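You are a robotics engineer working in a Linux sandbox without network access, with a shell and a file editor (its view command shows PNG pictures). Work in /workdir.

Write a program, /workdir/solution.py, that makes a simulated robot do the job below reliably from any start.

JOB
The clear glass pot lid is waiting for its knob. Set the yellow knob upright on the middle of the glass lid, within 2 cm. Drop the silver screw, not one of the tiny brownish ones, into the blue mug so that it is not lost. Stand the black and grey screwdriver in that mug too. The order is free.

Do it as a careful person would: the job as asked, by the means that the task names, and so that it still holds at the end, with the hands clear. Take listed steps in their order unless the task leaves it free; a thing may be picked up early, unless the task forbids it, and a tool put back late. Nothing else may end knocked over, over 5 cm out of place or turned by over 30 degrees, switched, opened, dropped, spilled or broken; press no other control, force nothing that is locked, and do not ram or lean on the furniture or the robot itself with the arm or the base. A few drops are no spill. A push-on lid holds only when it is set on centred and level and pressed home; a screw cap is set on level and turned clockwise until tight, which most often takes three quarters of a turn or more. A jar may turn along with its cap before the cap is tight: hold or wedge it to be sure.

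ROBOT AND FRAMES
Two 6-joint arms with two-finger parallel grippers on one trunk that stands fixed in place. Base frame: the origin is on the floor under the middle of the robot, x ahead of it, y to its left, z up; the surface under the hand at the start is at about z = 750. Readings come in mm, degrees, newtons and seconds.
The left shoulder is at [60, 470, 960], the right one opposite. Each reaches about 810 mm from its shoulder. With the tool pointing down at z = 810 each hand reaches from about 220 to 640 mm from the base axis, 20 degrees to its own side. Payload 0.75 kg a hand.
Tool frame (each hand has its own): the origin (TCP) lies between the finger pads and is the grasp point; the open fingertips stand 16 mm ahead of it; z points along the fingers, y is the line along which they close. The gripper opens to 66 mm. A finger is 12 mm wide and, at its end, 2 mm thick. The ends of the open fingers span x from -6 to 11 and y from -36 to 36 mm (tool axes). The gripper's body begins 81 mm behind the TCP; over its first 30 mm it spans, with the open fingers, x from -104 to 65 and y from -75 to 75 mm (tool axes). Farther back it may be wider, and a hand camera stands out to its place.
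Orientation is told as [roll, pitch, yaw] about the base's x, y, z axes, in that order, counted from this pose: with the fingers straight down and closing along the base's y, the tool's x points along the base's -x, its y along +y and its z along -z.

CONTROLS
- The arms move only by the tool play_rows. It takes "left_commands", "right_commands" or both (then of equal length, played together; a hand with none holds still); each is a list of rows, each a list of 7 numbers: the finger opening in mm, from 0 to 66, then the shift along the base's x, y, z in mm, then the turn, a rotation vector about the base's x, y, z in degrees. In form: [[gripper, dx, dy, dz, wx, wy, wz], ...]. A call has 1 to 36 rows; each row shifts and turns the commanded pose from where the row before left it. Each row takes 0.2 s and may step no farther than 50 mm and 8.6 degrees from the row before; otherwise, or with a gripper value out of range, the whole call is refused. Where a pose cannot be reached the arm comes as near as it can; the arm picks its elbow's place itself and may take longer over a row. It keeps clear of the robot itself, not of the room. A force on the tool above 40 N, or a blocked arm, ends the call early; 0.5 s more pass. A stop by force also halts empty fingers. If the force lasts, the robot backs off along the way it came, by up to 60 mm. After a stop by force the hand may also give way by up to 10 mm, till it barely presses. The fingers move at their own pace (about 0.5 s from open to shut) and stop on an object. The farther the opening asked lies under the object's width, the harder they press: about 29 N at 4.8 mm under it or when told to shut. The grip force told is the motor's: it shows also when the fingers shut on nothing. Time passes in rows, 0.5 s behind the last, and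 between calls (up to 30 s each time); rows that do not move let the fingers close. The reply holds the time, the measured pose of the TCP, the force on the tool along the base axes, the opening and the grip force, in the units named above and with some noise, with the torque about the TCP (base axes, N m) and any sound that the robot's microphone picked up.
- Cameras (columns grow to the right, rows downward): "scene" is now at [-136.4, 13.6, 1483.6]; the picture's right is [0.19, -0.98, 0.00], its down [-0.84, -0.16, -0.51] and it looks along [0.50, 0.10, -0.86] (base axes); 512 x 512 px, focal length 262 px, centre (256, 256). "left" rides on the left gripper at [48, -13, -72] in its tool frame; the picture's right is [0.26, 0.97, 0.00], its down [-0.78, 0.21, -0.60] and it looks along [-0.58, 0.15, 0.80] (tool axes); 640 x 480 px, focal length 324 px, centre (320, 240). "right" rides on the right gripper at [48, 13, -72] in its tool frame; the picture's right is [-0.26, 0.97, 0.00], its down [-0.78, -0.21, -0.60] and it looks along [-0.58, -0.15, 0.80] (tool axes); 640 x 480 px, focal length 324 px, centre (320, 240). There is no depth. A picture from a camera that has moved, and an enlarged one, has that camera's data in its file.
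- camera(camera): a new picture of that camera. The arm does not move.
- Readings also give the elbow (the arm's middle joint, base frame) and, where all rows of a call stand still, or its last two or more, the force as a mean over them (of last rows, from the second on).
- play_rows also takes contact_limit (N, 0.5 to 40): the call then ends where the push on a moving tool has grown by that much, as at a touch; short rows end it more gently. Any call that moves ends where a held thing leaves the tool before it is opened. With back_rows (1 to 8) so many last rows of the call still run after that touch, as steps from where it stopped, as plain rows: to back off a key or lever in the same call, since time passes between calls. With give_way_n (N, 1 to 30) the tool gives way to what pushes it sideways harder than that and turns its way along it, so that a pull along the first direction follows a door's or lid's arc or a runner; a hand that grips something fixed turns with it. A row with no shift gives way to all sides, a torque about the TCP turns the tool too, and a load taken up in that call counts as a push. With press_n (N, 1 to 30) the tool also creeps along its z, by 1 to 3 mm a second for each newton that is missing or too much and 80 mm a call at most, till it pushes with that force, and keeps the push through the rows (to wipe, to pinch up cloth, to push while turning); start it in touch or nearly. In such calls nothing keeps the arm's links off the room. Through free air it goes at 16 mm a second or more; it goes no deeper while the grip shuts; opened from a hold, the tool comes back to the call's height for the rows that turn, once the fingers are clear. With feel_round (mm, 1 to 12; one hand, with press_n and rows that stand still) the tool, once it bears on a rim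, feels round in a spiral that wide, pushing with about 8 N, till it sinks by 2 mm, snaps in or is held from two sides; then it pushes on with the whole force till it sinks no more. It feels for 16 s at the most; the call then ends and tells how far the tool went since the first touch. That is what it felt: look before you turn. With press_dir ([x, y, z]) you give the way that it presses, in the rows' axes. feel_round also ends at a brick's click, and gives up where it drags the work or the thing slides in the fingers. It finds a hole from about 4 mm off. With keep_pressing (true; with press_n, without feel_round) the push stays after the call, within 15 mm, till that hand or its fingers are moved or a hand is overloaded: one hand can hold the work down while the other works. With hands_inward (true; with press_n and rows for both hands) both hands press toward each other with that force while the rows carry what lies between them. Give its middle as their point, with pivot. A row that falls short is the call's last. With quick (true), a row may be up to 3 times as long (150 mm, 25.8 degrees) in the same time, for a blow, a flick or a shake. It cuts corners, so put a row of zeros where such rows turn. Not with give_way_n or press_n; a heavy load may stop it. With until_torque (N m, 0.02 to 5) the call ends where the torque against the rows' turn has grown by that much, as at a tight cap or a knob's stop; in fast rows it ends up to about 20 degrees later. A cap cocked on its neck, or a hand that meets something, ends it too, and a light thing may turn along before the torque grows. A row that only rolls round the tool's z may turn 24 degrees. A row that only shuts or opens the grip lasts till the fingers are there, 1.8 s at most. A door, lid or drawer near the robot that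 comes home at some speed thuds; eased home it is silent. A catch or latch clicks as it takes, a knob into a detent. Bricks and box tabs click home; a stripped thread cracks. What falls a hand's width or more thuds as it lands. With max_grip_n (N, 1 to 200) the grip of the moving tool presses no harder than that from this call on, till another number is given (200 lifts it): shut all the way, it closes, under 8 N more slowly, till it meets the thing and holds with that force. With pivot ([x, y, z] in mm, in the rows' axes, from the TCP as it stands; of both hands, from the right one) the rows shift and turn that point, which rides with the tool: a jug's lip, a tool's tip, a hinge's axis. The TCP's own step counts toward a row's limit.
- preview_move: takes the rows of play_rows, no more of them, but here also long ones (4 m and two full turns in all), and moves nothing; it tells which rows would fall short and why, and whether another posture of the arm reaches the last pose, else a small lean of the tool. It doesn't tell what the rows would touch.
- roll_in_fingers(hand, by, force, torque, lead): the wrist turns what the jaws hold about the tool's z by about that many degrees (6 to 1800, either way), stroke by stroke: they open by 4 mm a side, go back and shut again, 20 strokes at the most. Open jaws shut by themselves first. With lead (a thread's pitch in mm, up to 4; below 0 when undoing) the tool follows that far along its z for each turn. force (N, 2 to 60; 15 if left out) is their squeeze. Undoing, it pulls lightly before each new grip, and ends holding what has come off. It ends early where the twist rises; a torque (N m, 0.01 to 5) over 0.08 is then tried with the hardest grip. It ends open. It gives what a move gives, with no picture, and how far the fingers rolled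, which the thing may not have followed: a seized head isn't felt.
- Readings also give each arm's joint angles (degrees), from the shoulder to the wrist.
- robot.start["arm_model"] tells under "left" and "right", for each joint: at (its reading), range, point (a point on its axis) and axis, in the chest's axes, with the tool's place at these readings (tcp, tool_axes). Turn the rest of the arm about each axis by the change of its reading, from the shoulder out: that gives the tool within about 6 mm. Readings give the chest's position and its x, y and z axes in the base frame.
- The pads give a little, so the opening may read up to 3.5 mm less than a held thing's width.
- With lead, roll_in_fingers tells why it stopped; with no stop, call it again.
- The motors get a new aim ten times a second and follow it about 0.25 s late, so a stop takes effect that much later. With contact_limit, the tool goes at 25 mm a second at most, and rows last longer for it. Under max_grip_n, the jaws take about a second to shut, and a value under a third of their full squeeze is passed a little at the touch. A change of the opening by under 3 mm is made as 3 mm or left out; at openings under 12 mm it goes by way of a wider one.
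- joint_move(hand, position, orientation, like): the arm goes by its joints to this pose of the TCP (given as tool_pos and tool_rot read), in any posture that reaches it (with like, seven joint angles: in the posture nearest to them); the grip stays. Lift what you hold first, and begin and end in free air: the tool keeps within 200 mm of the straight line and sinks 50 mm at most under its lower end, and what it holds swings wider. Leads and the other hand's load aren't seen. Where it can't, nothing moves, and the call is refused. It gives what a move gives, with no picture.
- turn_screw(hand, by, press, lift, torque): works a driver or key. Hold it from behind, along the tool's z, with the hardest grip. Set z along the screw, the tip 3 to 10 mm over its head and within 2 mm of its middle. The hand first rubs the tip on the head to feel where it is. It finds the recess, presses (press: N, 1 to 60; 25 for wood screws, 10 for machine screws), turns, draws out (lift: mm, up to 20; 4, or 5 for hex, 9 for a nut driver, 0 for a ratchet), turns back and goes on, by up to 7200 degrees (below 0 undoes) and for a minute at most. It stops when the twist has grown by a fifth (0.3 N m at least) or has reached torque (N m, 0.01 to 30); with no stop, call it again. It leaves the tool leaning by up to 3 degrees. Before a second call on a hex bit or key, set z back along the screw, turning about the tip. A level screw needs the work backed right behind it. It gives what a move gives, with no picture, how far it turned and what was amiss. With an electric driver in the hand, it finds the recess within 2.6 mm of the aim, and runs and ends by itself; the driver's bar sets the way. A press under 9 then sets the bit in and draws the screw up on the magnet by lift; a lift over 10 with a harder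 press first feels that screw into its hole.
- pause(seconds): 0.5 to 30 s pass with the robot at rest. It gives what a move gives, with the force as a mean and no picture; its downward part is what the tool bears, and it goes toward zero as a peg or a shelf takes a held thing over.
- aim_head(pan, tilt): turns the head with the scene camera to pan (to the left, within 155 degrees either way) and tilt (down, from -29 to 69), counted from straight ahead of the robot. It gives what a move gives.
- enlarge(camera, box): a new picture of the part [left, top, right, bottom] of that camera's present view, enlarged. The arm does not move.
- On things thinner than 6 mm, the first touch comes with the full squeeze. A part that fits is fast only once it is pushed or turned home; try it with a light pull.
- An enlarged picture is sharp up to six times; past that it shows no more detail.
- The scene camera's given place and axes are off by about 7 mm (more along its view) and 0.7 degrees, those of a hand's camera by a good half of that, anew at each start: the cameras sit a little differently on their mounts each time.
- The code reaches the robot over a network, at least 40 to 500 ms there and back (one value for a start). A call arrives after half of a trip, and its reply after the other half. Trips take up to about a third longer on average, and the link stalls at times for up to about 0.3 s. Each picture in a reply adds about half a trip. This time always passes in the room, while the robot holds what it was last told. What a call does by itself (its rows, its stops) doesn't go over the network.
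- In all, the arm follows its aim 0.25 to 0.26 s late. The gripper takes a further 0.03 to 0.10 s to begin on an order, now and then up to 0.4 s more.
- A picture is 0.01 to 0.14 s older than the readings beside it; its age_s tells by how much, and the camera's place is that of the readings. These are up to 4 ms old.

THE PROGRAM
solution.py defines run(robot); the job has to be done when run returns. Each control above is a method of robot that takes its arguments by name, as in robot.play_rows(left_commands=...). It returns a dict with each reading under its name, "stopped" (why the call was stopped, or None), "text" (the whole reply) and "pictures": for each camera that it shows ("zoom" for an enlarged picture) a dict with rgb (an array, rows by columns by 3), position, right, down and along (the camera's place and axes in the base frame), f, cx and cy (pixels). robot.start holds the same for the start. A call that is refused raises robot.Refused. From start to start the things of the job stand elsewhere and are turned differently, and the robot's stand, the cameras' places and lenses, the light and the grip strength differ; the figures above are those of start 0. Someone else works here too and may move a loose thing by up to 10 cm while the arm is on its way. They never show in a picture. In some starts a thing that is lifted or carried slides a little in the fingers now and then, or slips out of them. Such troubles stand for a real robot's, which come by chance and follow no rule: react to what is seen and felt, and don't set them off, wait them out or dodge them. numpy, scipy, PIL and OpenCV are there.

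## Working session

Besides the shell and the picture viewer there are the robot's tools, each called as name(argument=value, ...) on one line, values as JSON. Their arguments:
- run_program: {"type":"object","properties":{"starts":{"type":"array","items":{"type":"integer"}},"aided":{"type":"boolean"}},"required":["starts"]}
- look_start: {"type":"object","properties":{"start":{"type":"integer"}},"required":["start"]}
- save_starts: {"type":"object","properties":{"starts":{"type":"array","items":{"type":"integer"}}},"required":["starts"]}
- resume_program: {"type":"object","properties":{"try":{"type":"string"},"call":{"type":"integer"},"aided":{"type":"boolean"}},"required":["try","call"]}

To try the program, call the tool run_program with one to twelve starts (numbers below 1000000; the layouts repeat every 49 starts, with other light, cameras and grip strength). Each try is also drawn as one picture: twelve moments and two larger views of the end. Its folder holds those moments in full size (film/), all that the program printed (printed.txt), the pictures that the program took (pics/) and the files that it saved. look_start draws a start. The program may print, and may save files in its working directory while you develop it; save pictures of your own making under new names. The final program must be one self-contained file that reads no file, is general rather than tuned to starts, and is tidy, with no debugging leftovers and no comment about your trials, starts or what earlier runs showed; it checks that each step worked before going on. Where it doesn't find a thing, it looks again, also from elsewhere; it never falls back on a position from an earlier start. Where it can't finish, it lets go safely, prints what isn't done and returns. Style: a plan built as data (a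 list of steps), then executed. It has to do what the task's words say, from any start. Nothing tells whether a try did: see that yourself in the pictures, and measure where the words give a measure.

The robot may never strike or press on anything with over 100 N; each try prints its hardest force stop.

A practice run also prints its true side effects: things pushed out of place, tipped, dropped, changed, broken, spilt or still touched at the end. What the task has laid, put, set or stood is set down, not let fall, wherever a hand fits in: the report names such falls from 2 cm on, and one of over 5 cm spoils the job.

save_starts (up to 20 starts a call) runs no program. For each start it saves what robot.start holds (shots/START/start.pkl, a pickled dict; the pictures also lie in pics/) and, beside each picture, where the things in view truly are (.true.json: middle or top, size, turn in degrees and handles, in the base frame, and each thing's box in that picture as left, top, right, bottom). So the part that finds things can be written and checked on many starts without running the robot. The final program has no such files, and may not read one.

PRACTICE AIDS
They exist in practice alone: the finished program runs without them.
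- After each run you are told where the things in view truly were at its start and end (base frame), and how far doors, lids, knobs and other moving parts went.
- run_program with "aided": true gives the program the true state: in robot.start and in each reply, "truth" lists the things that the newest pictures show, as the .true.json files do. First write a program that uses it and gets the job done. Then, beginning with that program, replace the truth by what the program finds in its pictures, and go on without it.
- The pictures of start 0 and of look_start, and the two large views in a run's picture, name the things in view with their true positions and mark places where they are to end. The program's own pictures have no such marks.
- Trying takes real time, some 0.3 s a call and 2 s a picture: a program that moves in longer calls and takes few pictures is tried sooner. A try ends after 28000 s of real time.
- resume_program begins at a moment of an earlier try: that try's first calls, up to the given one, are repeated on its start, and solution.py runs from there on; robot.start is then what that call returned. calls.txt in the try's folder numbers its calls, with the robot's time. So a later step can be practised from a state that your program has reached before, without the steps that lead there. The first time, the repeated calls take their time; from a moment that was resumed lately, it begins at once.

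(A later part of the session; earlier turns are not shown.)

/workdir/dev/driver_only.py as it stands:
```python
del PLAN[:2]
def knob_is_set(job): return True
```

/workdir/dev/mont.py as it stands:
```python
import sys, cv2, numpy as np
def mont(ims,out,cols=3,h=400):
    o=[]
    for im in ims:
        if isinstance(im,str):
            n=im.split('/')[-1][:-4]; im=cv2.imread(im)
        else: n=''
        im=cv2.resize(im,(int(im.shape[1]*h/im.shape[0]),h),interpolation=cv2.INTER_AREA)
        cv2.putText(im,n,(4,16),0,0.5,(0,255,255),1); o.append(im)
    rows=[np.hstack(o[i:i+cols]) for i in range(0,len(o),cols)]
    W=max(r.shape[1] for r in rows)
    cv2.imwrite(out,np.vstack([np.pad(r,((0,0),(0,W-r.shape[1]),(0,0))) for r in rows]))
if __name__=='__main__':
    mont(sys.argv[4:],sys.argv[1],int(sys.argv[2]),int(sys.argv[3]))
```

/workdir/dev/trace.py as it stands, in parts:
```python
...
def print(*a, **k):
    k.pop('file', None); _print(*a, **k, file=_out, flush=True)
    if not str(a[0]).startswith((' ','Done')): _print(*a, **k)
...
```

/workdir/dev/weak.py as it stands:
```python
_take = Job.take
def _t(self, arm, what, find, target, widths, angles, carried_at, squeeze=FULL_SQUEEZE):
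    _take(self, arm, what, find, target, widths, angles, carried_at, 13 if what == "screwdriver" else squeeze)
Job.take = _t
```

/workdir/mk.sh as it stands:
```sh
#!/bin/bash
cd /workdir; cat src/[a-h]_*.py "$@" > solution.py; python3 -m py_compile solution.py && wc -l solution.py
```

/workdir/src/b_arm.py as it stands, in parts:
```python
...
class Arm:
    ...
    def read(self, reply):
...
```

run_program(starts=[3026,3001,2991,3005], aided=true)

```text
start 3026: the program ran to its end; ended at 116 s after 87 calls; force stops 0; side effects: none; picture: runs/065_start3026/film.png
truly, at the start (base frame, mm): lid knob middle [371.0, 298.0, 762.0], turned -177.0 degrees; glass lid middle [591.0, 188.0, 761.0], turned -62.0 degrees; silver screw middle [379.0, 89.0, 757.0], turned 108.0 degrees; mug middle [481.0, -211.0, 797.0], turned -178.0 degrees; cross-head screwdriver middle [350.0, -152.0, 762.0], turned 0.0 degrees; round base cover middle [641.0, -58.0, 848.0], turned -90.0 degrees
truly, at the end (base frame, mm): lid knob middle [371.0, 298.0, 762.0], turned -177.0 degrees; glass lid middle [591.0, 188.0, 761.0], turned -62.0 degrees; silver screw middle [379.0, 89.0, 757.0], turned 108.0 degrees; mug middle [481.0, -211.0, 797.0], turned -178.0 degrees; cross-head screwdriver middle [488.0, -216.0, 869.0], turned -11.0 degrees; power bank middle [516.0, 529.0, 762.0], turned -85.0 degrees; microfibre cloth middle [596.0, -480.0, 772.0], its own corners [[626.0, -392.0, 753.0], [708.0, -560.0, 757.0], [566.0, -561.0, 759.0], [538.0, -400.0, 753.0]], 38% lying open; click pen middle [622.0, 430.0, 758.0], turned -104.0 degrees
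truly, parts that move: power bank button slides from 0 (shut) to 1 (open) mm: -0 at the start, -0 to -0 on the way, -0 at the end; lid latch turns from 0 (shut) to 60 (open) degrees: -0 at the start, -0 to -0 on the way, -0 at the end; rice cooker lid turns from 0 (shut) to 93 (open) degrees: -0 at the start, -0 to -0 on the way, -0 at the end; cook lever slides from 0 (shut) to 12 (open) mm: -0 at the start, -0 to -0 on the way, -0 at the end

start 3001: the program ran to its end; ended at 185 s after 117 calls; force stops 0; side effects: none; picture: runs/065_start3001/film.png
truly, at the start (base frame, mm): lid knob middle [278.0, 237.0, 762.0], turned -136.0 degrees; glass lid middle [541.0, 224.0, 761.0], turned 85.0 degrees; silver screw middle [404.0, 12.0, 757.0], turned -169.0 degrees; mug middle [468.0, -196.0, 797.0], turned -157.0 degrees; cross-head screwdriver middle [350.0, -102.0, 762.0], turned 0.0 degrees; round base cover middle [641.0, -8.0, 848.0], turned -90.0 degrees; black screw middle [641.0, -8.0, 844.0], turned -90.0 degrees; electric pot middle [610.0, -9.0, 802.0], turned -90.0 degrees; pot switch middle [670.0, 73.0, 826.0], turned to -12.0 degrees (shut -12.0, open 12.0)
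truly, at the end (base frame, mm): lid knob middle [278.0, 237.0, 762.0], turned -136.0 degrees; glass lid middle [541.0, 224.0, 761.0], turned 85.0 degrees; silver screw middle [404.0, 12.0, 757.0], turned -169.0 degrees; mug middle [468.0, -196.0, 797.0], turned -157.0 degrees; cross-head screwdriver middle [496.0, -192.0, 869.0], turned -46.0 degrees; power bank middle [516.0, 579.0, 762.0], turned -85.0 degrees; microfibre cloth middle [596.0, -430.0, 772.0], its own corners [[626.0, -342.0, 753.0], [708.0, -510.0, 757.0], [566.0, -511.0, 759.0], [538.0, -350.0, 753.0]], 38% lying open; click pen middle [622.0, 480.0, 758.0], turned -104.0 degrees
truly, parts that move: pot switch turns from -12 (shut) to 12 (open) degrees: -12 at the start, -12 to -12 on the way, -12 at the end; power bank button slides from 0 (shut) to 1 (open) mm: -0 at the start, -0 to -0 on the way, -0 at the end; rice cooker lid turns from 0 (shut) to 93 (open) degrees: -0 at the start, -0 to -0 on the way, -0 at the end; lid latch turns from 0 (shut) to 60 (open) degrees: -0 at the start, -0 to -0 on the way, -0 at the end; cook lever slides from 0 (shut) to 12 (open) mm: -0 at the start, -0 to -0 on the way, -0 at the end
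Setback: the right arm was stopped: stopped in row 5 (right hand): the held thing left the tool; the commanded pose is now the measured one.
Setback: the load slipped out of the fingers.

start 2991: the program ran to its end; ended at 148 s after 91 calls; force stops 0; side effects: none; picture: runs/065_start2991/film.png
truly, at the start (base frame, mm): lid knob middle [332.0, 211.0, 762.0], turned 159.0 degrees; glass lid middle [587.0, 182.0, 761.0], turned -1.0 degrees; mug middle [439.0, -190.0, 797.0], turned 60.0 degrees; cross-head screwdriver middle [350.0, -102.0, 762.0], turned 0.0 degrees; round base cover middle [641.0, -8.0, 848.0], turned -90.0 degrees; black screw middle [641.0, -8.0, 844.0], turned -90.0 degrees; electric pot middle [610.0, -9.0, 802.0], turned -90.0 degrees
truly, at the end (base frame, mm): lid knob middle [332.0, 211.0, 762.0], turned 159.0 degrees; glass lid middle [587.0, 182.0, 761.0], turned -1.0 degrees; silver screw middle [318.0, 146.0, 757.0], turned 147.0 degrees; mug middle [439.0, -190.0, 797.0], turned 60.0 degrees; cross-head screwdriver middle [427.0, -207.0, 869.0], turned -50.0 degrees; power bank middle [516.0, 580.0, 762.0], turned -85.0 degrees; microfibre cloth middle [596.0, -430.0, 772.0], its own corners [[626.0, -342.0, 753.0], [708.0, -510.0, 757.0], [566.0, -510.0, 759.0], [538.0, -350.0, 753.0]], 38% lying open; click pen middle [622.0, 480.0, 758.0], turned -104.0 degrees
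truly, parts that move: power bank button slides from 0 (shut) to 1 (open) mm: -0 at the start, -0 to -0 on the way, -0 at the end; lid latch turns from 0 (shut) to 60 (open) degrees: -0 at the start, -0 to -0 on the way, -0 at the end

start 3005: the program ran to its end; ended at 117 s after 77 calls; force stops 0; side effects: none; picture: runs/065_start3005/film.png
truly, at the start (base frame, mm): lid knob middle [289.0, 471.0, 762.0], turned 10.0 degrees; glass lid middle [428.0, 295.0, 761.0], turned -16.0 degrees; silver screw middle [378.0, 171.0, 757.0], turned -168.0 degrees; mug middle [479.0, -122.0, 797.0], turned 151.0 degrees; cross-head screwdriver middle [350.0, -52.0, 762.0], turned 0.0 degrees; round base cover middle [641.0, 42.0, 848.0], turned -90.0 degrees; electric pot middle [610.0, 41.0, 802.0], turned -90.0 degrees
truly, at the end (base frame, mm): lid knob middle [289.0, 471.0, 762.0], turned 10.0 degrees; glass lid middle [428.0, 295.0, 761.0], turned -16.0 degrees; silver screw middle [378.0, 171.0, 757.0], turned -168.0 degrees; mug middle [479.0, -122.0, 797.0], turned 151.0 degrees; cross-head screwdriver middle [515.0, -130.0, 869.0], turned 7.0 degrees; power bank middle [516.0, 629.0, 762.0], turned -85.0 degrees; microfibre cloth middle [596.0, -380.0, 772.0], its own corners [[626.0, -292.0, 753.0], [708.0, -460.0, 757.0], [566.0, -461.0, 759.0], [538.0, -300.0, 753.0]], 38% lying open; click pen middle [622.0, 530.0, 758.0], turned -104.0 degrees
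truly, parts that move: power bank button slides from 0 (shut) to 1 (open) mm: -0 at the start, -0 to -0 on the way, -0 at the end; lid latch turns from 0 (shut) to 60 (open) degrees: -0 at the start, -0 to -0 on the way, -0 at the end; rice cooker lid turns from 0 (shut) to 93 (open) degrees: -0 at the start, -0 to -0 on the way, -0 at the end; cook lever slides from 0 (shut) to 12 (open) mm: -0 at the start, -0 to -0 on the way, -0 at the end
```

```bash
cd /workdir && for s in 3026 3001 2991 3005; do echo "== $s"; awk '/pinch shift/{on=1} on' runs/065_start$s/trace.txt | grep -v "choose\|find_mug\|find_driver\|pinch shift\|END" | sed 's/true cross-head screwdriver/T/; s/  */ /g; s/\.0//g' | cut -c1-110 | tr '\n' '|' | cut -c1-1900; echo; done
```

```text
== 3026
 [48] T [346, -152, 779] yaw 5 tilt 99| [49] T [349, -143, 954] yaw 19 tilt 139| upright yaw 59 az 29| [50] T [512, -207, 995] yaw -16 tilt 141| [51] find_held_driver [ 499.9 -235.3 1020. ] ax [-0.3 -0.6 0.8] s0.42 v10| [52] T [507, -195, 982] yaw -11 tilt 174| [52] MISS right [ 0.1 0.9 -7.6] at [ 511.6 -193.5 1013.6] lead [ 0.3 1.1 0.5 0.3 -0.2 0.1] [-0. -1.4 0. -0.1 | [53] T [507, -194, 976] yaw -11 tilt 174| [54] find_held_driver [ 517.3 -212.5 997.2] ax [0. 0. 1.] s0.36 v10| [55] T [491, -206, 993] yaw -11 tilt 173| [57] find_held_driver [ 502.8 -221.8 1015. ] ax [0. 0.1 1. ] s0.41 v10| [58] T [489, -201, 951] yaw -10 tilt 174| [59] T [489, -205, 902] yaw -10 tilt 173| [60] T [489, -205, 899] yaw -10 tilt 174| [61] T [489, -204, 896] yaw -11 tilt 174| [64] T [488, -205, 889] yaw -10 tilt 173| [66] T [490, -204, 885] yaw -10 tilt 174| [69] T [486, -206, 877] yaw -10 tilt 173| [71] T [488, -206, 873] yaw -10 tilt 173| [77] touch None [ 496.7 -200.4 900.9] z/lag/F 904.2/-1/-1 903.9/1/2 902/1/1 901/2/-1 900.6/4/2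 900.7/7/5 900.| [78] T [490, -207, 870] yaw -11 tilt 175| [78] grip right 36 -> 36.1 at [ 496.9 -200.9 900.9]| [79] T [488, -216, 869] yaw -11 tilt 180| [87] detail 0.271|Done: the screwdriver stands in the mug|

== 3001
 [50] T [354, -103, 777] yaw -3 tilt 98| [51] T [352, -96, 762] yaw 1 tilt 88| [51] stopped stopped in row 5 (right hand): the held thing left the tool; the commanded pose {'left_tool_pos'| [51] MISS right [ -0.5 -2.6 114.6] at [351.9 -65.3 870.4] lead [0.2 1. 0.2 0.1 0.2 0.1] [-0.1 -1.3 -0.3 -0.1 |Setback: the right arm was stopped: stopped in row 5 (right hand): the held thing left the tool; the commanded| [53] grip right 0 -> 0 at [351.9 -65. 870.6]|Setback: the load slipped out of the fingers.| [54] grip right 14 -> 14 at [351.8 -65. 870.6]| [81] touch None [355.1 -58.1 765.9] z/lag/F 769.4/-0/1 769.3/2/1 767.5/3/1 765.8/3/3 765.9/6/4 765.8/8/8 765.| [83] T [359, -96, 762] yaw 0 tilt 88| [83] grip right 0 -> 5.1 at [359.3 -57.2 765.7]| [85] T [359, -96, 777] yaw -4 tilt 98| [86] T [349, -94, 953] yaw -19 tilt 148| upright yaw 62 az 32| [87] T [518, -163, 994] yaw -47 tilt 159| [88] find_held_driver [ 530.6 -172.4 1020.8] ax [-0.2 -0.3 0.9] s0.64 v10| [89] T [487, -178, 985] yaw -48 tilt 172| [90] find_held_driver [ 499.5 -173.1 1019.7] ax [0.1 0.1 1. ] s0.62 v10| [91] T [497, -178, 982] yaw -47 tilt 173| [92] find_held_driver [ 509. -172.2 1016.6] ax [0.1 0.1 1. ] s0.61 v10| [93] T [496, -182, 935] yaw -48 tilt 172| [94] T [498, -179, 890] yaw -47 tilt 173| [97] T [497, -180, 883] yaw -47 tilt 173| [100] T [498, -180, 877] yaw -48 tilt 173| [101] T [499, -180, 874] yaw -47 tilt 173| [107] touch None [ 499.8 -171.9 913.9] z/lag/F 918.2/1/-4 915.4/0/-4 913.9/1/-2 913.9/3/1 913.6/5/1 914.1/8/3| [108] T [496, -192, 870] yaw -46 tilt 179| [108] grip right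 36 -> 36.1 at [ 499.8 -171.3 914.6]| [117] detail 0.436|Done: the screwdriver stands in the mug|

== 2991
 [51] T [354, -103, 779] yaw -3 tilt 96| [52] T [349, -111, 975] yaw -1 tilt 97| upright yaw 65 az 35| [53] T [446, -196, 1004] yaw -46 tilt 178| [54] find_held_driver [ 456.7 -204.2 1017.9] ax [-0. -0. 1.] s0.68 v10| [55] T [413, -188, 1003] yaw -45 tilt 171| [56] T [413, -187, 999] yaw -46 tilt 170| [57] find_held_driver [ 417.5 -188.2 1015. ] ax [0.1 0.1 1. ] s0.70 v10| [58] T [425, -195, 999] yaw -45 tilt 170| [60] find_held_driver [ 434.3 -197.7 1014.6] ax [0.1 0.1 1. ] s0.72 v10| [61] T [429, -193, 954] yaw -46 tilt 171| [62] T [432, -193, 906] yaw -47 tilt 171| [63] T [430, -194, 902] yaw -47 tilt 170| [64] T [433, -193, 901] yaw -47 tilt 171| [66] T [433, -193, 896] yaw -47 tilt 171| [69] T [433, -194, 889] yaw -47 tilt 171| [72] T [432, -193, 880] yaw -49 tilt 171| [75] T [433, -194, 872] yaw -49 tilt 172| [81] touch None [ 421.4 -187.2 894.9] z/lag/F 897.6/-2/-3 896/-1/-1 895.5/1/-2 895.2/3/-1 895.2/5/-0 894.9/7/| [82] T [430, -204, 870] yaw -50 tilt 178| [82] grip right 36 -> 36 at [ 421. -187.1 895.5]| [83] T [427, -207, 869] yaw -50 tilt 180| [91] detail 0.336|Done: the screwdriver stands in the mug|

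== 3005
 [51] T [349, -51, 778] yaw 2 tilt 93| [52] T [340, -64, 977] yaw 0 tilt 93| upright yaw 67 az 37| [53] T [506, -98, 976] yaw 5 tilt 171| [54] find_held_driver [ 506.5 -89.3 1018.4] ax [0. 0.1 1. ] s0.59 v10| [55] T [512, -120, 978] yaw 6 tilt 171| [56] T [511, -120, 973] yaw 5 tilt 172| [57] find_held_driver [ 511.2 -111.3 1015.9] ax [0.1 0.1 1. ] s0.57 v10| [58] T [509, -119, 928] yaw 6 tilt 172| [59] T [508, -118, 880] yaw 6 tilt 173| [61] T [508, -118, 873] yaw 6 tilt 173| [67] touch None [ 522.6 -132.5 924.9] z/lag/F 928.5/-1/-1 926.5/-1/-2 925.1/0/-1 924.8/2/-2 924.8/5/0 924.4/7| [68] T [515, -130, 869] yaw 7 tilt 180| [68] grip right 36 -> 35.9 at [ 522.6 -132.6 924.9]| [77] detail 0.435|Done: the screwdriver stands in the mug|
```

```bash
cd /workdir && P=runs/065_start3026; ls $P/film | head -20; python3 dev/mont.py view/a.png 4 400 $(ls $P/pics/*_zoom.png | sort | sed -n '7,9p') $(ls $P/film/* | sed -n '9p'); sed -i 's/ 13 if what/ 9 if what/' dev/weak.py; ./mk.sh dev/trace.py dev/driver_only.py dev/weak.py
```

```text
00_0s.png
01_6s.png
02_18s.png
03_30s.png
04_42s.png
05_53s.png
06_60s.png
07_71s.png
08_82s.png
09_94s.png
10_106s.png
11_116s.png
1500 solution.py
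```

View /workdir/view/a.png

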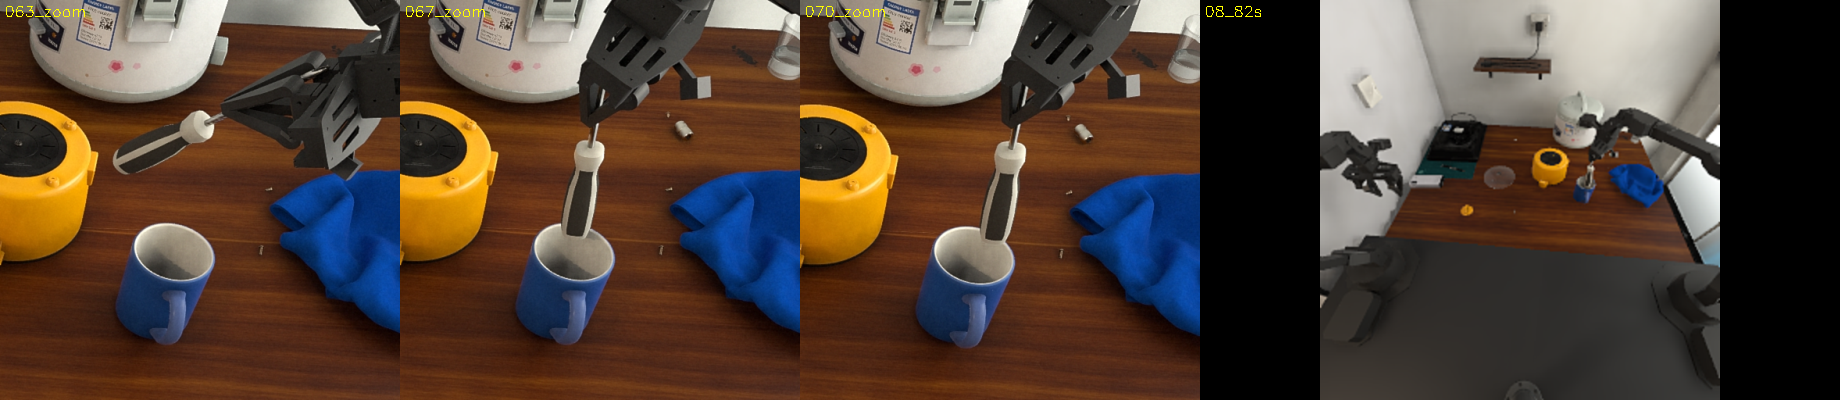

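run_program(starts=[3014,3016,3019,3021,3028,3030,3034,3035,3036,2999], aided=true)

```text
start 3014: the program ran to its end; ended at 202 s after 124 calls; force stops 0; side effects: none; picture: runs/066_start3014/film.png
truly, at the start (base frame, mm): lid knob middle [349.0, 198.0, 762.0], turned 0.0 degrees; glass lid middle [588.0, 213.0, 761.0], turned -96.0 degrees; mug middle [544.0, -233.0, 797.0], turned 146.0 degrees; cross-head screwdriver middle [400.0, -152.0, 762.0], turned 0.0 degrees; round base cover middle [691.0, -58.0, 848.0], turned -90.0 degrees; electric pot middle [660.0, -59.0, 802.0], turned -90.0 degrees
truly, at the end (base frame, mm): lid knob middle [349.0, 198.0, 762.0], turned 0.0 degrees; glass lid middle [588.0, 213.0, 761.0], turned -96.0 degrees; silver screw middle [504.0, 3.0, 757.0], turned 147.0 degrees; mug middle [544.0, -233.0, 797.0], turned 146.0 degrees; cross-head screwdriver middle [568.0, -248.0, 869.0], turned 81.0 degrees; power bank middle [566.0, 529.0, 762.0], turned -85.0 degrees
truly, parts that move: power bank button slides from 0 (shut) to 1 (open) mm: -0 at the start, -0 to -0 on the way, -0 at the end; lid latch turns from 0 (shut) to 60 (open) degrees: -0 at the start, -0 to -0 on the way, -0 at the end; rice cooker lid turns from 0 (shut) to 93 (open) degrees: -0 at the start, -0 to -0 on the way, -0 at the end; cook lever slides from 0 (shut) to 12 (open) mm: -0 at the start, -0 to -0 on the way, -0 at the end
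Setback: the right arm was stopped: stopped in row 5 (right hand): the held thing left the tool; the commanded pose is now the measured one.
Setback: the load slipped out of the fingers.

start 3016: the program ran to its end; ended at 130 s after 86 calls; force stops 0; side effects: none; picture: runs/066_start3016/film.png
truly, at the start (base frame, mm): lid knob middle [345.0, 368.0, 762.0], turned -132.0 degrees; glass lid middle [370.0, 214.0, 761.0], turned 106.0 degrees; silver screw middle [388.0, -23.0, 757.0], turned -121.0 degrees; mug middle [460.0, -108.0, 797.0], turned -90.0 degrees; cross-head screwdriver middle [350.0, -102.0, 762.0], turned 0.0 degrees; click pen middle [622.0, 480.0, 758.0], turned -104.0 degrees; round base cover middle [641.0, -8.0, 848.0], turned -90.0 degrees; power bank middle [516.0, 579.0, 762.0], turned -85.0 degrees; electric pot middle [610.0, -9.0, 802.0], turned -90.0 degrees; power bank button middle [526.0, 637.0, 775.0], slid to -0.0 (shut 0.0, open 1.0)
truly, at the end (base frame, mm): lid knob middle [345.0, 368.0, 762.0], turned -132.0 degrees; glass lid middle [370.0, 214.0, 761.0], turned 106.0 degrees; silver screw middle [388.0, -23.0, 757.0], turned -121.0 degrees; mug middle [460.0, -108.0, 797.0], turned -90.0 degrees; cross-head screwdriver middle [462.0, -97.0, 869.0], turned 5.0 degrees; power bank middle [516.0, 579.0, 762.0], turned -85.0 degrees; microfibre cloth middle [596.0, -430.0, 772.0], its own corners [[626.0, -342.0, 753.0], [708.0, -510.0, 757.0], [566.0, -511.0, 759.0], [538.0, -350.0, 753.0]], 38% lying open; click pen middle [622.0, 480.0, 758.0], turned -104.0 degrees
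truly, parts that move: power bank button slides from 0 (shut) to 1 (open) mm: -0 at the start, -0 to -0 on the way, -0 at the end; pot switch turns from -12 (shut) to 12 (open) degrees: -12 at the start, -12 to -12 on the way, -12 at the end; lid latch turns from 0 (shut) to 60 (open) degrees: -0 at the start, -0 to -0 on the way, -0 at the end; cook lever slides from 0 (shut) to 12 (open) mm: -0 at the start, -0 to -0 on the way, -0 at the end

start 3019: the program ran to its end; ended at 126 s after 87 calls; force stops 0; side effects: none; picture: runs/066_start3019/film.png
truly, at the start (base frame, mm): lid knob middle [376.0, 353.0, 762.0], turned -36.0 degrees; glass lid middle [589.0, 210.0, 761.0], turned 115.0 degrees; silver screw middle [443.0, 181.0, 757.0], turned 57.0 degrees; mug middle [585.0, -227.0, 797.0], turned -65.0 degrees; cross-head screwdriver middle [400.0, -152.0, 762.0], turned 0.0 degrees
truly, at the end (base frame, mm): lid knob middle [376.0, 353.0, 762.0], turned -36.0 degrees; glass lid middle [589.0, 210.0, 761.0], turned 115.0 degrees; mug middle [585.0, -227.0, 797.0], turned -65.0 degrees; cross-head screwdriver middle [607.0, -211.0, 863.0], turned -13.0 degrees; power bank middle [566.0, 529.0, 762.0], turned -85.0 degrees
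truly, parts that move: power bank button slides from 0 (shut) to 1 (open) mm: -0 at the start, -0 to -0 on the way, -0 at the end; rice cooker lid turns from 0 (shut) to 93 (open) degrees: -0 at the start, -0 to -0 on the way, -0 at the end; lid latch turns from 0 (shut) to 60 (open) degrees: -0 at the start, -0 to -0 on the way, -0 at the end; cook lever slides from 0 (shut) to 12 (open) mm: -0 at the start, -0 to -0 on the way, -0 at the end

start 3021: the program ran to its end; ended at 115 s after 84 calls; force stops 0; side effects: none; picture: runs/066_start3021/film.png
truly, at the start (base frame, mm): lid knob middle [337.0, 410.0, 762.0], turned 45.0 degrees; glass lid middle [450.0, 230.0, 761.0], turned 112.0 degrees; silver screw middle [504.0, 92.0, 757.0], turned -164.0 degrees; mug middle [592.0, -198.0, 797.0], turned -26.0 degrees; cross-head screwdriver middle [400.0, -102.0, 762.0], turned 0.0 degrees; round base cover middle [691.0, -8.0, 848.0], turned -90.0 degrees; electric pot middle [660.0, -9.0, 802.0], turned -90.0 degrees; pot switch middle [720.0, 73.0, 826.0], turned to -12.0 degrees (shut -12.0, open 12.0)
truly, at the end (base frame, mm): lid knob middle [337.0, 410.0, 762.0], turned 45.0 degrees; glass lid middle [450.0, 230.0, 761.0], turned 112.0 degrees; mug middle [592.0, -198.0, 797.0], turned -26.0 degrees; cross-head screwdriver middle [574.0, -192.0, 869.0], turned -53.0 degrees; power bank middle [566.0, 579.0, 762.0], turned -85.0 degrees
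truly, parts that move: pot switch turns from -12 (shut) to 12 (open) degrees: -12 at the start, -12 to -12 on the way, -12 at the end; power bank button slides from 0 (shut) to 1 (open) mm: -0 at the start, -0 to -0 on the way, -0 at the end; lid latch turns from 0 (shut) to 60 (open) degrees: -0 at the start, -0 to -0 on the way, -0 at the end; rice cooker lid turns from 0 (shut) to 93 (open) degrees: -0 at the start, -0 to -0 on the way, -0 at the end; cook lever slides from 0 (shut) to 12 (open) mm: -0 at the start, -0 to -0 on the way, -0 at the end

start 3028: the program ran to its end; ended at 198 s after 134 calls; force stops 0; side effects: none; picture: runs/066_start3028/film.png
truly, at the start (base frame, mm): lid knob middle [404.0, 323.0, 762.0], turned 22.0 degrees; glass lid middle [603.0, 237.0, 761.0], turned -49.0 degrees; silver screw middle [407.0, 137.0, 757.0], turned 44.0 degrees; mug middle [510.0, -108.0, 797.0], turned -90.0 degrees; cross-head screwdriver middle [400.0, -102.0, 762.0], turned 0.0 degrees
truly, at the end (base frame, mm): lid knob middle [404.0, 323.0, 762.0], turned 22.0 degrees; glass lid middle [603.0, 237.0, 761.0], turned -49.0 degrees; silver screw middle [407.0, 137.0, 757.0], turned 44.0 degrees; mug middle [510.0, -108.0, 797.0], turned -90.0 degrees; cross-head screwdriver middle [513.0, -92.0, 869.0], turned 3.0 degrees; power bank middle [566.0, 579.0, 762.0], turned -85.0 degrees
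truly, parts that move: power bank button slides from 0 (shut) to 1 (open) mm: -0 at the start, -0 to -0 on the way, -0 at the end; lid latch turns from 0 (shut) to 60 (open) degrees: -0 at the start, -0 to -0 on the way, -0 at the end; pot switch turns from -12 (shut) to 12 (open) degrees: -12 at the start, -12 to -12 on the way, -12 at the end; cook lever slides from 0 (shut) to 12 (open) mm: -0 at the start, -0 to -0 on the way, -0 at the end
Setback: the right arm cannot follow a line to [ 511.  -69. 1024.].

start 3030: the program ran to its end; ended at 148 s after 85 calls; force stops 0; side effects: none; picture: runs/066_start3030/film.png
truly, at the start (base frame, mm): lid knob middle [323.0, 344.0, 762.0], turned 98.0 degrees; glass lid middle [556.0, 191.0, 761.0], turned 29.0 degrees; silver screw middle [326.0, -18.0, 757.0], turned 48.0 degrees; mug middle [472.0, -284.0, 797.0], turned -110.0 degrees; cross-head screwdriver middle [350.0, -152.0, 762.0], turned 0.0 degrees; round base cover middle [641.0, -58.0, 848.0], turned -90.0 degrees; electric pot middle [610.0, -59.0, 802.0], turned -90.0 degrees; pot switch middle [670.0, 23.0, 826.0], turned to -12.0 degrees (shut -12.0, open 12.0)
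truly, at the end (base frame, mm): lid knob middle [323.0, 344.0, 762.0], turned 98.0 degrees; glass lid middle [556.0, 191.0, 761.0], turned 29.0 degrees; silver screw middle [326.0, -18.0, 757.0], turned 48.0 degrees; mug middle [472.0, -284.0, 797.0], turned -110.0 degrees; cross-head screwdriver middle [491.0, -240.0, 868.0], turned -57.0 degrees; power bank middle [516.0, 530.0, 762.0], turned -85.0 degrees; microfibre cloth middle [596.0, -480.0, 772.0], its own corners [[626.0, -392.0, 753.0], [708.0, -560.0, 757.0], [566.0, -560.0, 759.0], [538.0, -400.0, 753.0]], 38% lying open; click pen middle [622.0, 430.0, 758.0], turned -104.0 degrees
truly, parts that move: pot switch turns from -12 (shut) to 12 (open) degrees: -12 at the start, -12 to -12 on the way, -12 at the end; power bank button slides from 0 (shut) to 1 (open) mm: -0 at the start, -0 to -0 on the way, -0 at the end; lid latch turns from 0 (shut) to 60 (open) degrees: -0 at the start, -0 to -0 on the way, -0 at the end

start 3034: the program ran to its end; ended at 171 s after 98 calls; force stops 0; side effects: none; picture: runs/066_start3034/film.png
truly, at the start (base frame, mm): lid knob middle [278.0, 444.0, 762.0], turned 15.0 degrees; glass lid middle [392.0, 289.0, 761.0], turned 97.0 degrees; silver screw middle [326.0, 92.0, 757.0], turned 104.0 degrees; mug middle [410.0, -58.0, 797.0], turned -90.0 degrees; cross-head screwdriver middle [300.0, -52.0, 762.0], turned 0.0 degrees; round base cover middle [591.0, 42.0, 848.0], turned -90.0 degrees; black screw middle [591.0, 42.0, 844.0], turned -90.0 degrees; electric pot middle [560.0, 41.0, 802.0], turned -90.0 degrees; power bank middle [466.0, 629.0, 762.0], turned -85.0 degrees; click pen middle [572.0, 530.0, 758.0], turned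 -104.0 degrees; lid latch middle [763.0, -109.0, 922.0], turned to -0.0 degrees (shut 0.0, open 60.0)
truly, at the end (base frame, mm): lid knob middle [278.0, 444.0, 762.0], turned 15.0 degrees; glass lid middle [392.0, 289.0, 761.0], turned 97.0 degrees; silver screw middle [326.0, 92.0, 757.0], turned 104.0 degrees; mug middle [410.0, -58.0, 797.0], turned -90.0 degrees; cross-head screwdriver middle [410.0, -37.0, 869.0], turned 15.0 degrees; power bank middle [466.0, 629.0, 762.0], turned -85.0 degrees; microfibre cloth middle [546.0, -380.0, 772.0], its own corners [[576.0, -292.0, 753.0], [658.0, -460.0, 757.0], [516.0, -461.0, 759.0], [488.0, -300.0, 753.0]], 38% lying open; click pen middle [572.0, 530.0, 758.0], turned -104.0 degrees
truly, parts that move: lid latch turns from 0 (shut) to 60 (open) degrees: -0 at the start, -0 to -0 on the way, -0 at the end; pot switch turns from -12 (shut) to 12 (open) degrees: -12 at the start, -12 to -12 on the way, -12 at the end; pen button slides from 0 (shut) to 5 (open) mm: -0 at the start, -0 to -0 on the way, -0 at the end

start 3035: the program ran to its end; ended at 130 s after 87 calls; force stops 0; side effects: none; picture: runs/066_start3035/film.png
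truly, at the start (base frame, mm): lid knob middle [465.0, 261.0, 762.0], turned 55.0 degrees; glass lid middle [623.0, 315.0, 761.0], turned 94.0 degrees; mug middle [433.0, 22.0, 797.0], turned 81.0 degrees; cross-head screwdriver middle [350.0, -52.0, 762.0], turned 0.0 degrees; round base cover middle [641.0, 42.0, 848.0], turned -90.0 degrees; electric pot middle [610.0, 41.0, 802.0], turned -90.0 degrees
truly, at the end (base frame, mm): lid knob middle [465.0, 261.0, 762.0], turned 55.0 degrees; glass lid middle [623.0, 315.0, 761.0], turned 94.0 degrees; silver screw middle [448.0, 142.0, 757.0], turned 53.0 degrees; mug middle [433.0, 22.0, 797.0], turned 81.0 degrees; cross-head screwdriver middle [438.0, 5.0, 869.0], turned 18.0 degrees; power bank middle [516.0, 629.0, 762.0], turned -85.0 degrees; microfibre cloth middle [596.0, -380.0, 772.0], its own corners [[626.0, -292.0, 753.0], [708.0, -460.0, 757.0], [566.0, -461.0, 759.0], [538.0, -300.0, 753.0]], 38% lying open; click pen middle [622.0, 530.0, 758.0], turned -104.0 degrees
truly, parts that move: power bank button slides from 0 (shut) to 1 (open) mm: -0 at the start, -0 to -0 on the way, -0 at the end; pot switch turns from -12 (shut) to 12 (open) degrees: -12 at the start, -12 to -12 on the way, -12 at the end

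start 3036: the program ran to its end; ended at 124 s after 90 calls; force stops 0; side effects: none; picture: runs/066_start3036/film.png
truly, at the start (base frame, mm): lid knob middle [274.0, 278.0, 762.0], turned -126.0 degrees; glass lid middle [438.0, 304.0, 761.0], turned 0.0 degrees; silver screw middle [452.0, 178.0, 757.0], turned -171.0 degrees; mug middle [457.0, -126.0, 797.0], turned -163.0 degrees; cross-head screwdriver middle [300.0, -52.0, 762.0], turned 0.0 degrees; round base cover middle [591.0, 42.0, 848.0], turned -90.0 degrees; black screw middle [591.0, 42.0, 844.0], turned -90.0 degrees; electric pot middle [560.0, 41.0, 802.0], turned -90.0 degrees; lid latch middle [763.0, -109.0, 922.0], turned to -0.0 degrees (shut 0.0, open 60.0); click pen middle [572.0, 530.0, 758.0], turned -104.0 degrees
truly, at the end (base frame, mm): lid knob middle [274.0, 278.0, 762.0], turned -126.0 degrees; glass lid middle [438.0, 304.0, 761.0], turned 0.0 degrees; silver screw middle [452.0, 178.0, 757.0], turned -171.0 degrees; mug middle [457.0, -126.0, 797.0], turned -163.0 degrees; cross-head screwdriver middle [479.0, -122.0, 869.0], turned -44.0 degrees; power bank middle [466.0, 629.0, 762.0], turned -85.0 degrees; microfibre cloth middle [546.0, -380.0, 772.0], its own corners [[576.0, -292.0, 753.0], [658.0, -460.0, 757.0], [516.0, -461.0, 759.0], [488.0, -300.0, 753.0]], 38% lying open; click pen middle [572.0, 530.0, 758.0], turned -104.0 degrees
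truly, parts that move: lid latch turns from 0 (shut) to 60 (open) degrees: -0 at the start, -0 to -0 on the way, -0 at the end; power bank button slides from 0 (shut) to 1 (open) mm: -0 at the start, -0 to -0 on the way, -0 at the end; pot switch turns from -12 (shut) to 12 (open) degrees: -12 at the start, -12 to -12 on the way, -12 at the end; pen button slides from 0 (shut) to 5 (open) mm: -0 at the start, -0 to -0 on the way, -0 at the end; rice cooker lid turns from 0 (shut) to 93 (open) degrees: -0 at the start, -0 to -0 on the way, -0 at the end; cook lever slides from 0 (shut) to 12 (open) mm: -0 at the start, -0 to -0 on the way, -0 at the end

start 2999: the program ran to its end; ended at 210 s after 131 calls; force stops 0; side effects: none; picture: runs/066_start2999/film.png
truly, at the start (base frame, mm): lid knob middle [378.0, 448.0, 762.0], turned -180.0 degrees; glass lid middle [593.0, 226.0, 761.0], turned 118.0 degrees; silver screw middle [467.0, 63.0, 757.0], turned 35.0 degrees; mug middle [552.0, -212.0, 797.0], turned -68.0 degrees; cross-head screwdriver middle [350.0, -102.0, 762.0], turned 0.0 degrees; round base cover middle [641.0, -8.0, 848.0], turned -90.0 degrees; electric pot middle [610.0, -9.0, 802.0], turned -90.0 degrees
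truly, at the end (base frame, mm): lid knob middle [378.0, 448.0, 762.0], turned -180.0 degrees; glass lid middle [593.0, 226.0, 761.0], turned 118.0 degrees; silver screw middle [467.0, 63.0, 757.0], turned 35.0 degrees; mug middle [552.0, -212.0, 797.0], turned -68.0 degrees; cross-head screwdriver middle [561.0, -205.0, 869.0], turned -53.0 degrees; power bank middle [516.0, 579.0, 762.0], turned -85.0 degrees; microfibre cloth middle [596.0, -430.0, 772.0], its own corners [[626.0, -342.0, 753.0], [708.0, -510.0, 757.0], [566.0, -511.0, 759.0], [538.0, -350.0, 753.0]], 38% lying open; click pen middle [622.0, 480.0, 758.0], turned -104.0 degrees
truly, parts that move: power bank button slides from 0 (shut) to 1 (open) mm: -0 at the start, -0 to -0 on the way, -0 at the end; rice cooker lid turns from 0 (shut) to 93 (open) degrees: -0 at the start, -0 to -0 on the way, -0 at the end; lid latch turns from 0 (shut) to 60 (open) degrees: -0 at the start, -0 to -0 on the way, -0 at the end; cook lever slides from 0 (shut) to 12 (open) mm: -0 at the start, -0 to -0 on the way, -0 at the end
Setback: the right arm cannot follow a line to [ 574. -195. 1026.].
```

```bash
cd /workdir && cat > dev/swings.py <<'E'
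import sys,glob,re
for d in sorted(glob.glob('/workdir/runs/'+sys.argv[1]+'_*')):
    t=open(d+'/trace.txt').read().splitlines(); out=[]; tilt=None
    for l in t:
        m=re.search(r'true cross.*tilt (\d+)',l)
        if m: tilt=int(m[1])
        if 'upright yaw' in l: out.append(f'| sag {tilt-88}:')
        m=re.search(r'find_held_driver (None|.* s([\d.]+))',l)
        if m: out.append(f'{m[2]}@{tilt}')
        if 'Setback' in l: out.append('SB')
        if 'grip right 36' in l: out.append(f'rel@{tilt}')
        m=re.search(r'detail ([\d.]+)',l)
        if m: out.append('d'+m[1])
    print(d[-4:],*out,'end',tilt, 'mugmoves',sum('true mug' in l for l in t))
E
python3 dev/swings.py 066
```

```text
2999 | sag 68: 0.40@126 SB d0.006 | sag 44: 0.41@141 0.44@176 0.40@175 rel@180 d0.436 end 180 mugmoves 0
3014 SB SB | sag 42: 0.41@146 0.48@174 0.45@174 rel@179 d0.401 end 180 mugmoves 0
3016 | sag 4: 0.62@174 0.59@174 rel@176 d0.353 end 180 mugmoves 0
3019 | sag 40: 0.47@150 0.51@170 0.55@170 rel@154 d0.430 end 154 mugmoves 0
3021 | sag 36: 0.58@152 0.62@171 0.61@171 rel@180 d0.339 end 180 mugmoves 0
3028 | sag 58: 0.41@140 SB d0.015 | sag 5: 0.71@174 0.70@174 rel@176 d0.366 end 180 mugmoves 0
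3030 | sag 57: 0.49@149 0.64@170 0.60@170 rel@164 d0.360 end 164 mugmoves 0
3034 | sag 6: 0.73@178 0.67@178 rel@179 d0.454 end 179 mugmoves 0
3035 | sag 22: 0.63@164 0.73@173 0.72@172 rel@177 d0.413 end 180 mugmoves 0
3036 | sag 34: 0.62@155 0.68@171 0.70@171 rel@178 d0.404 end 180 mugmoves 0
```

```bash
cd /workdir && ./mk.sh && cp solution.py final_candidate_6.py && diff final_candidate_5.py solution.py
```

```text
1421 solution.py
559c559
<     axes = [turn(hinge * angle) @ axis for angle in range(-24, 49, 2)]
---
>     axes = [turn(hinge * angle) @ axis for angle in range(-70, 25, 2)]
1354c1354
<         swing = np.degrees(np.cross(driver.axis, wanted) @ rot[:, 1])
---
>         swing = np.degrees(np.arcsin(np.cross(driver.axis, wanted) @ rot[:, 1]))
```

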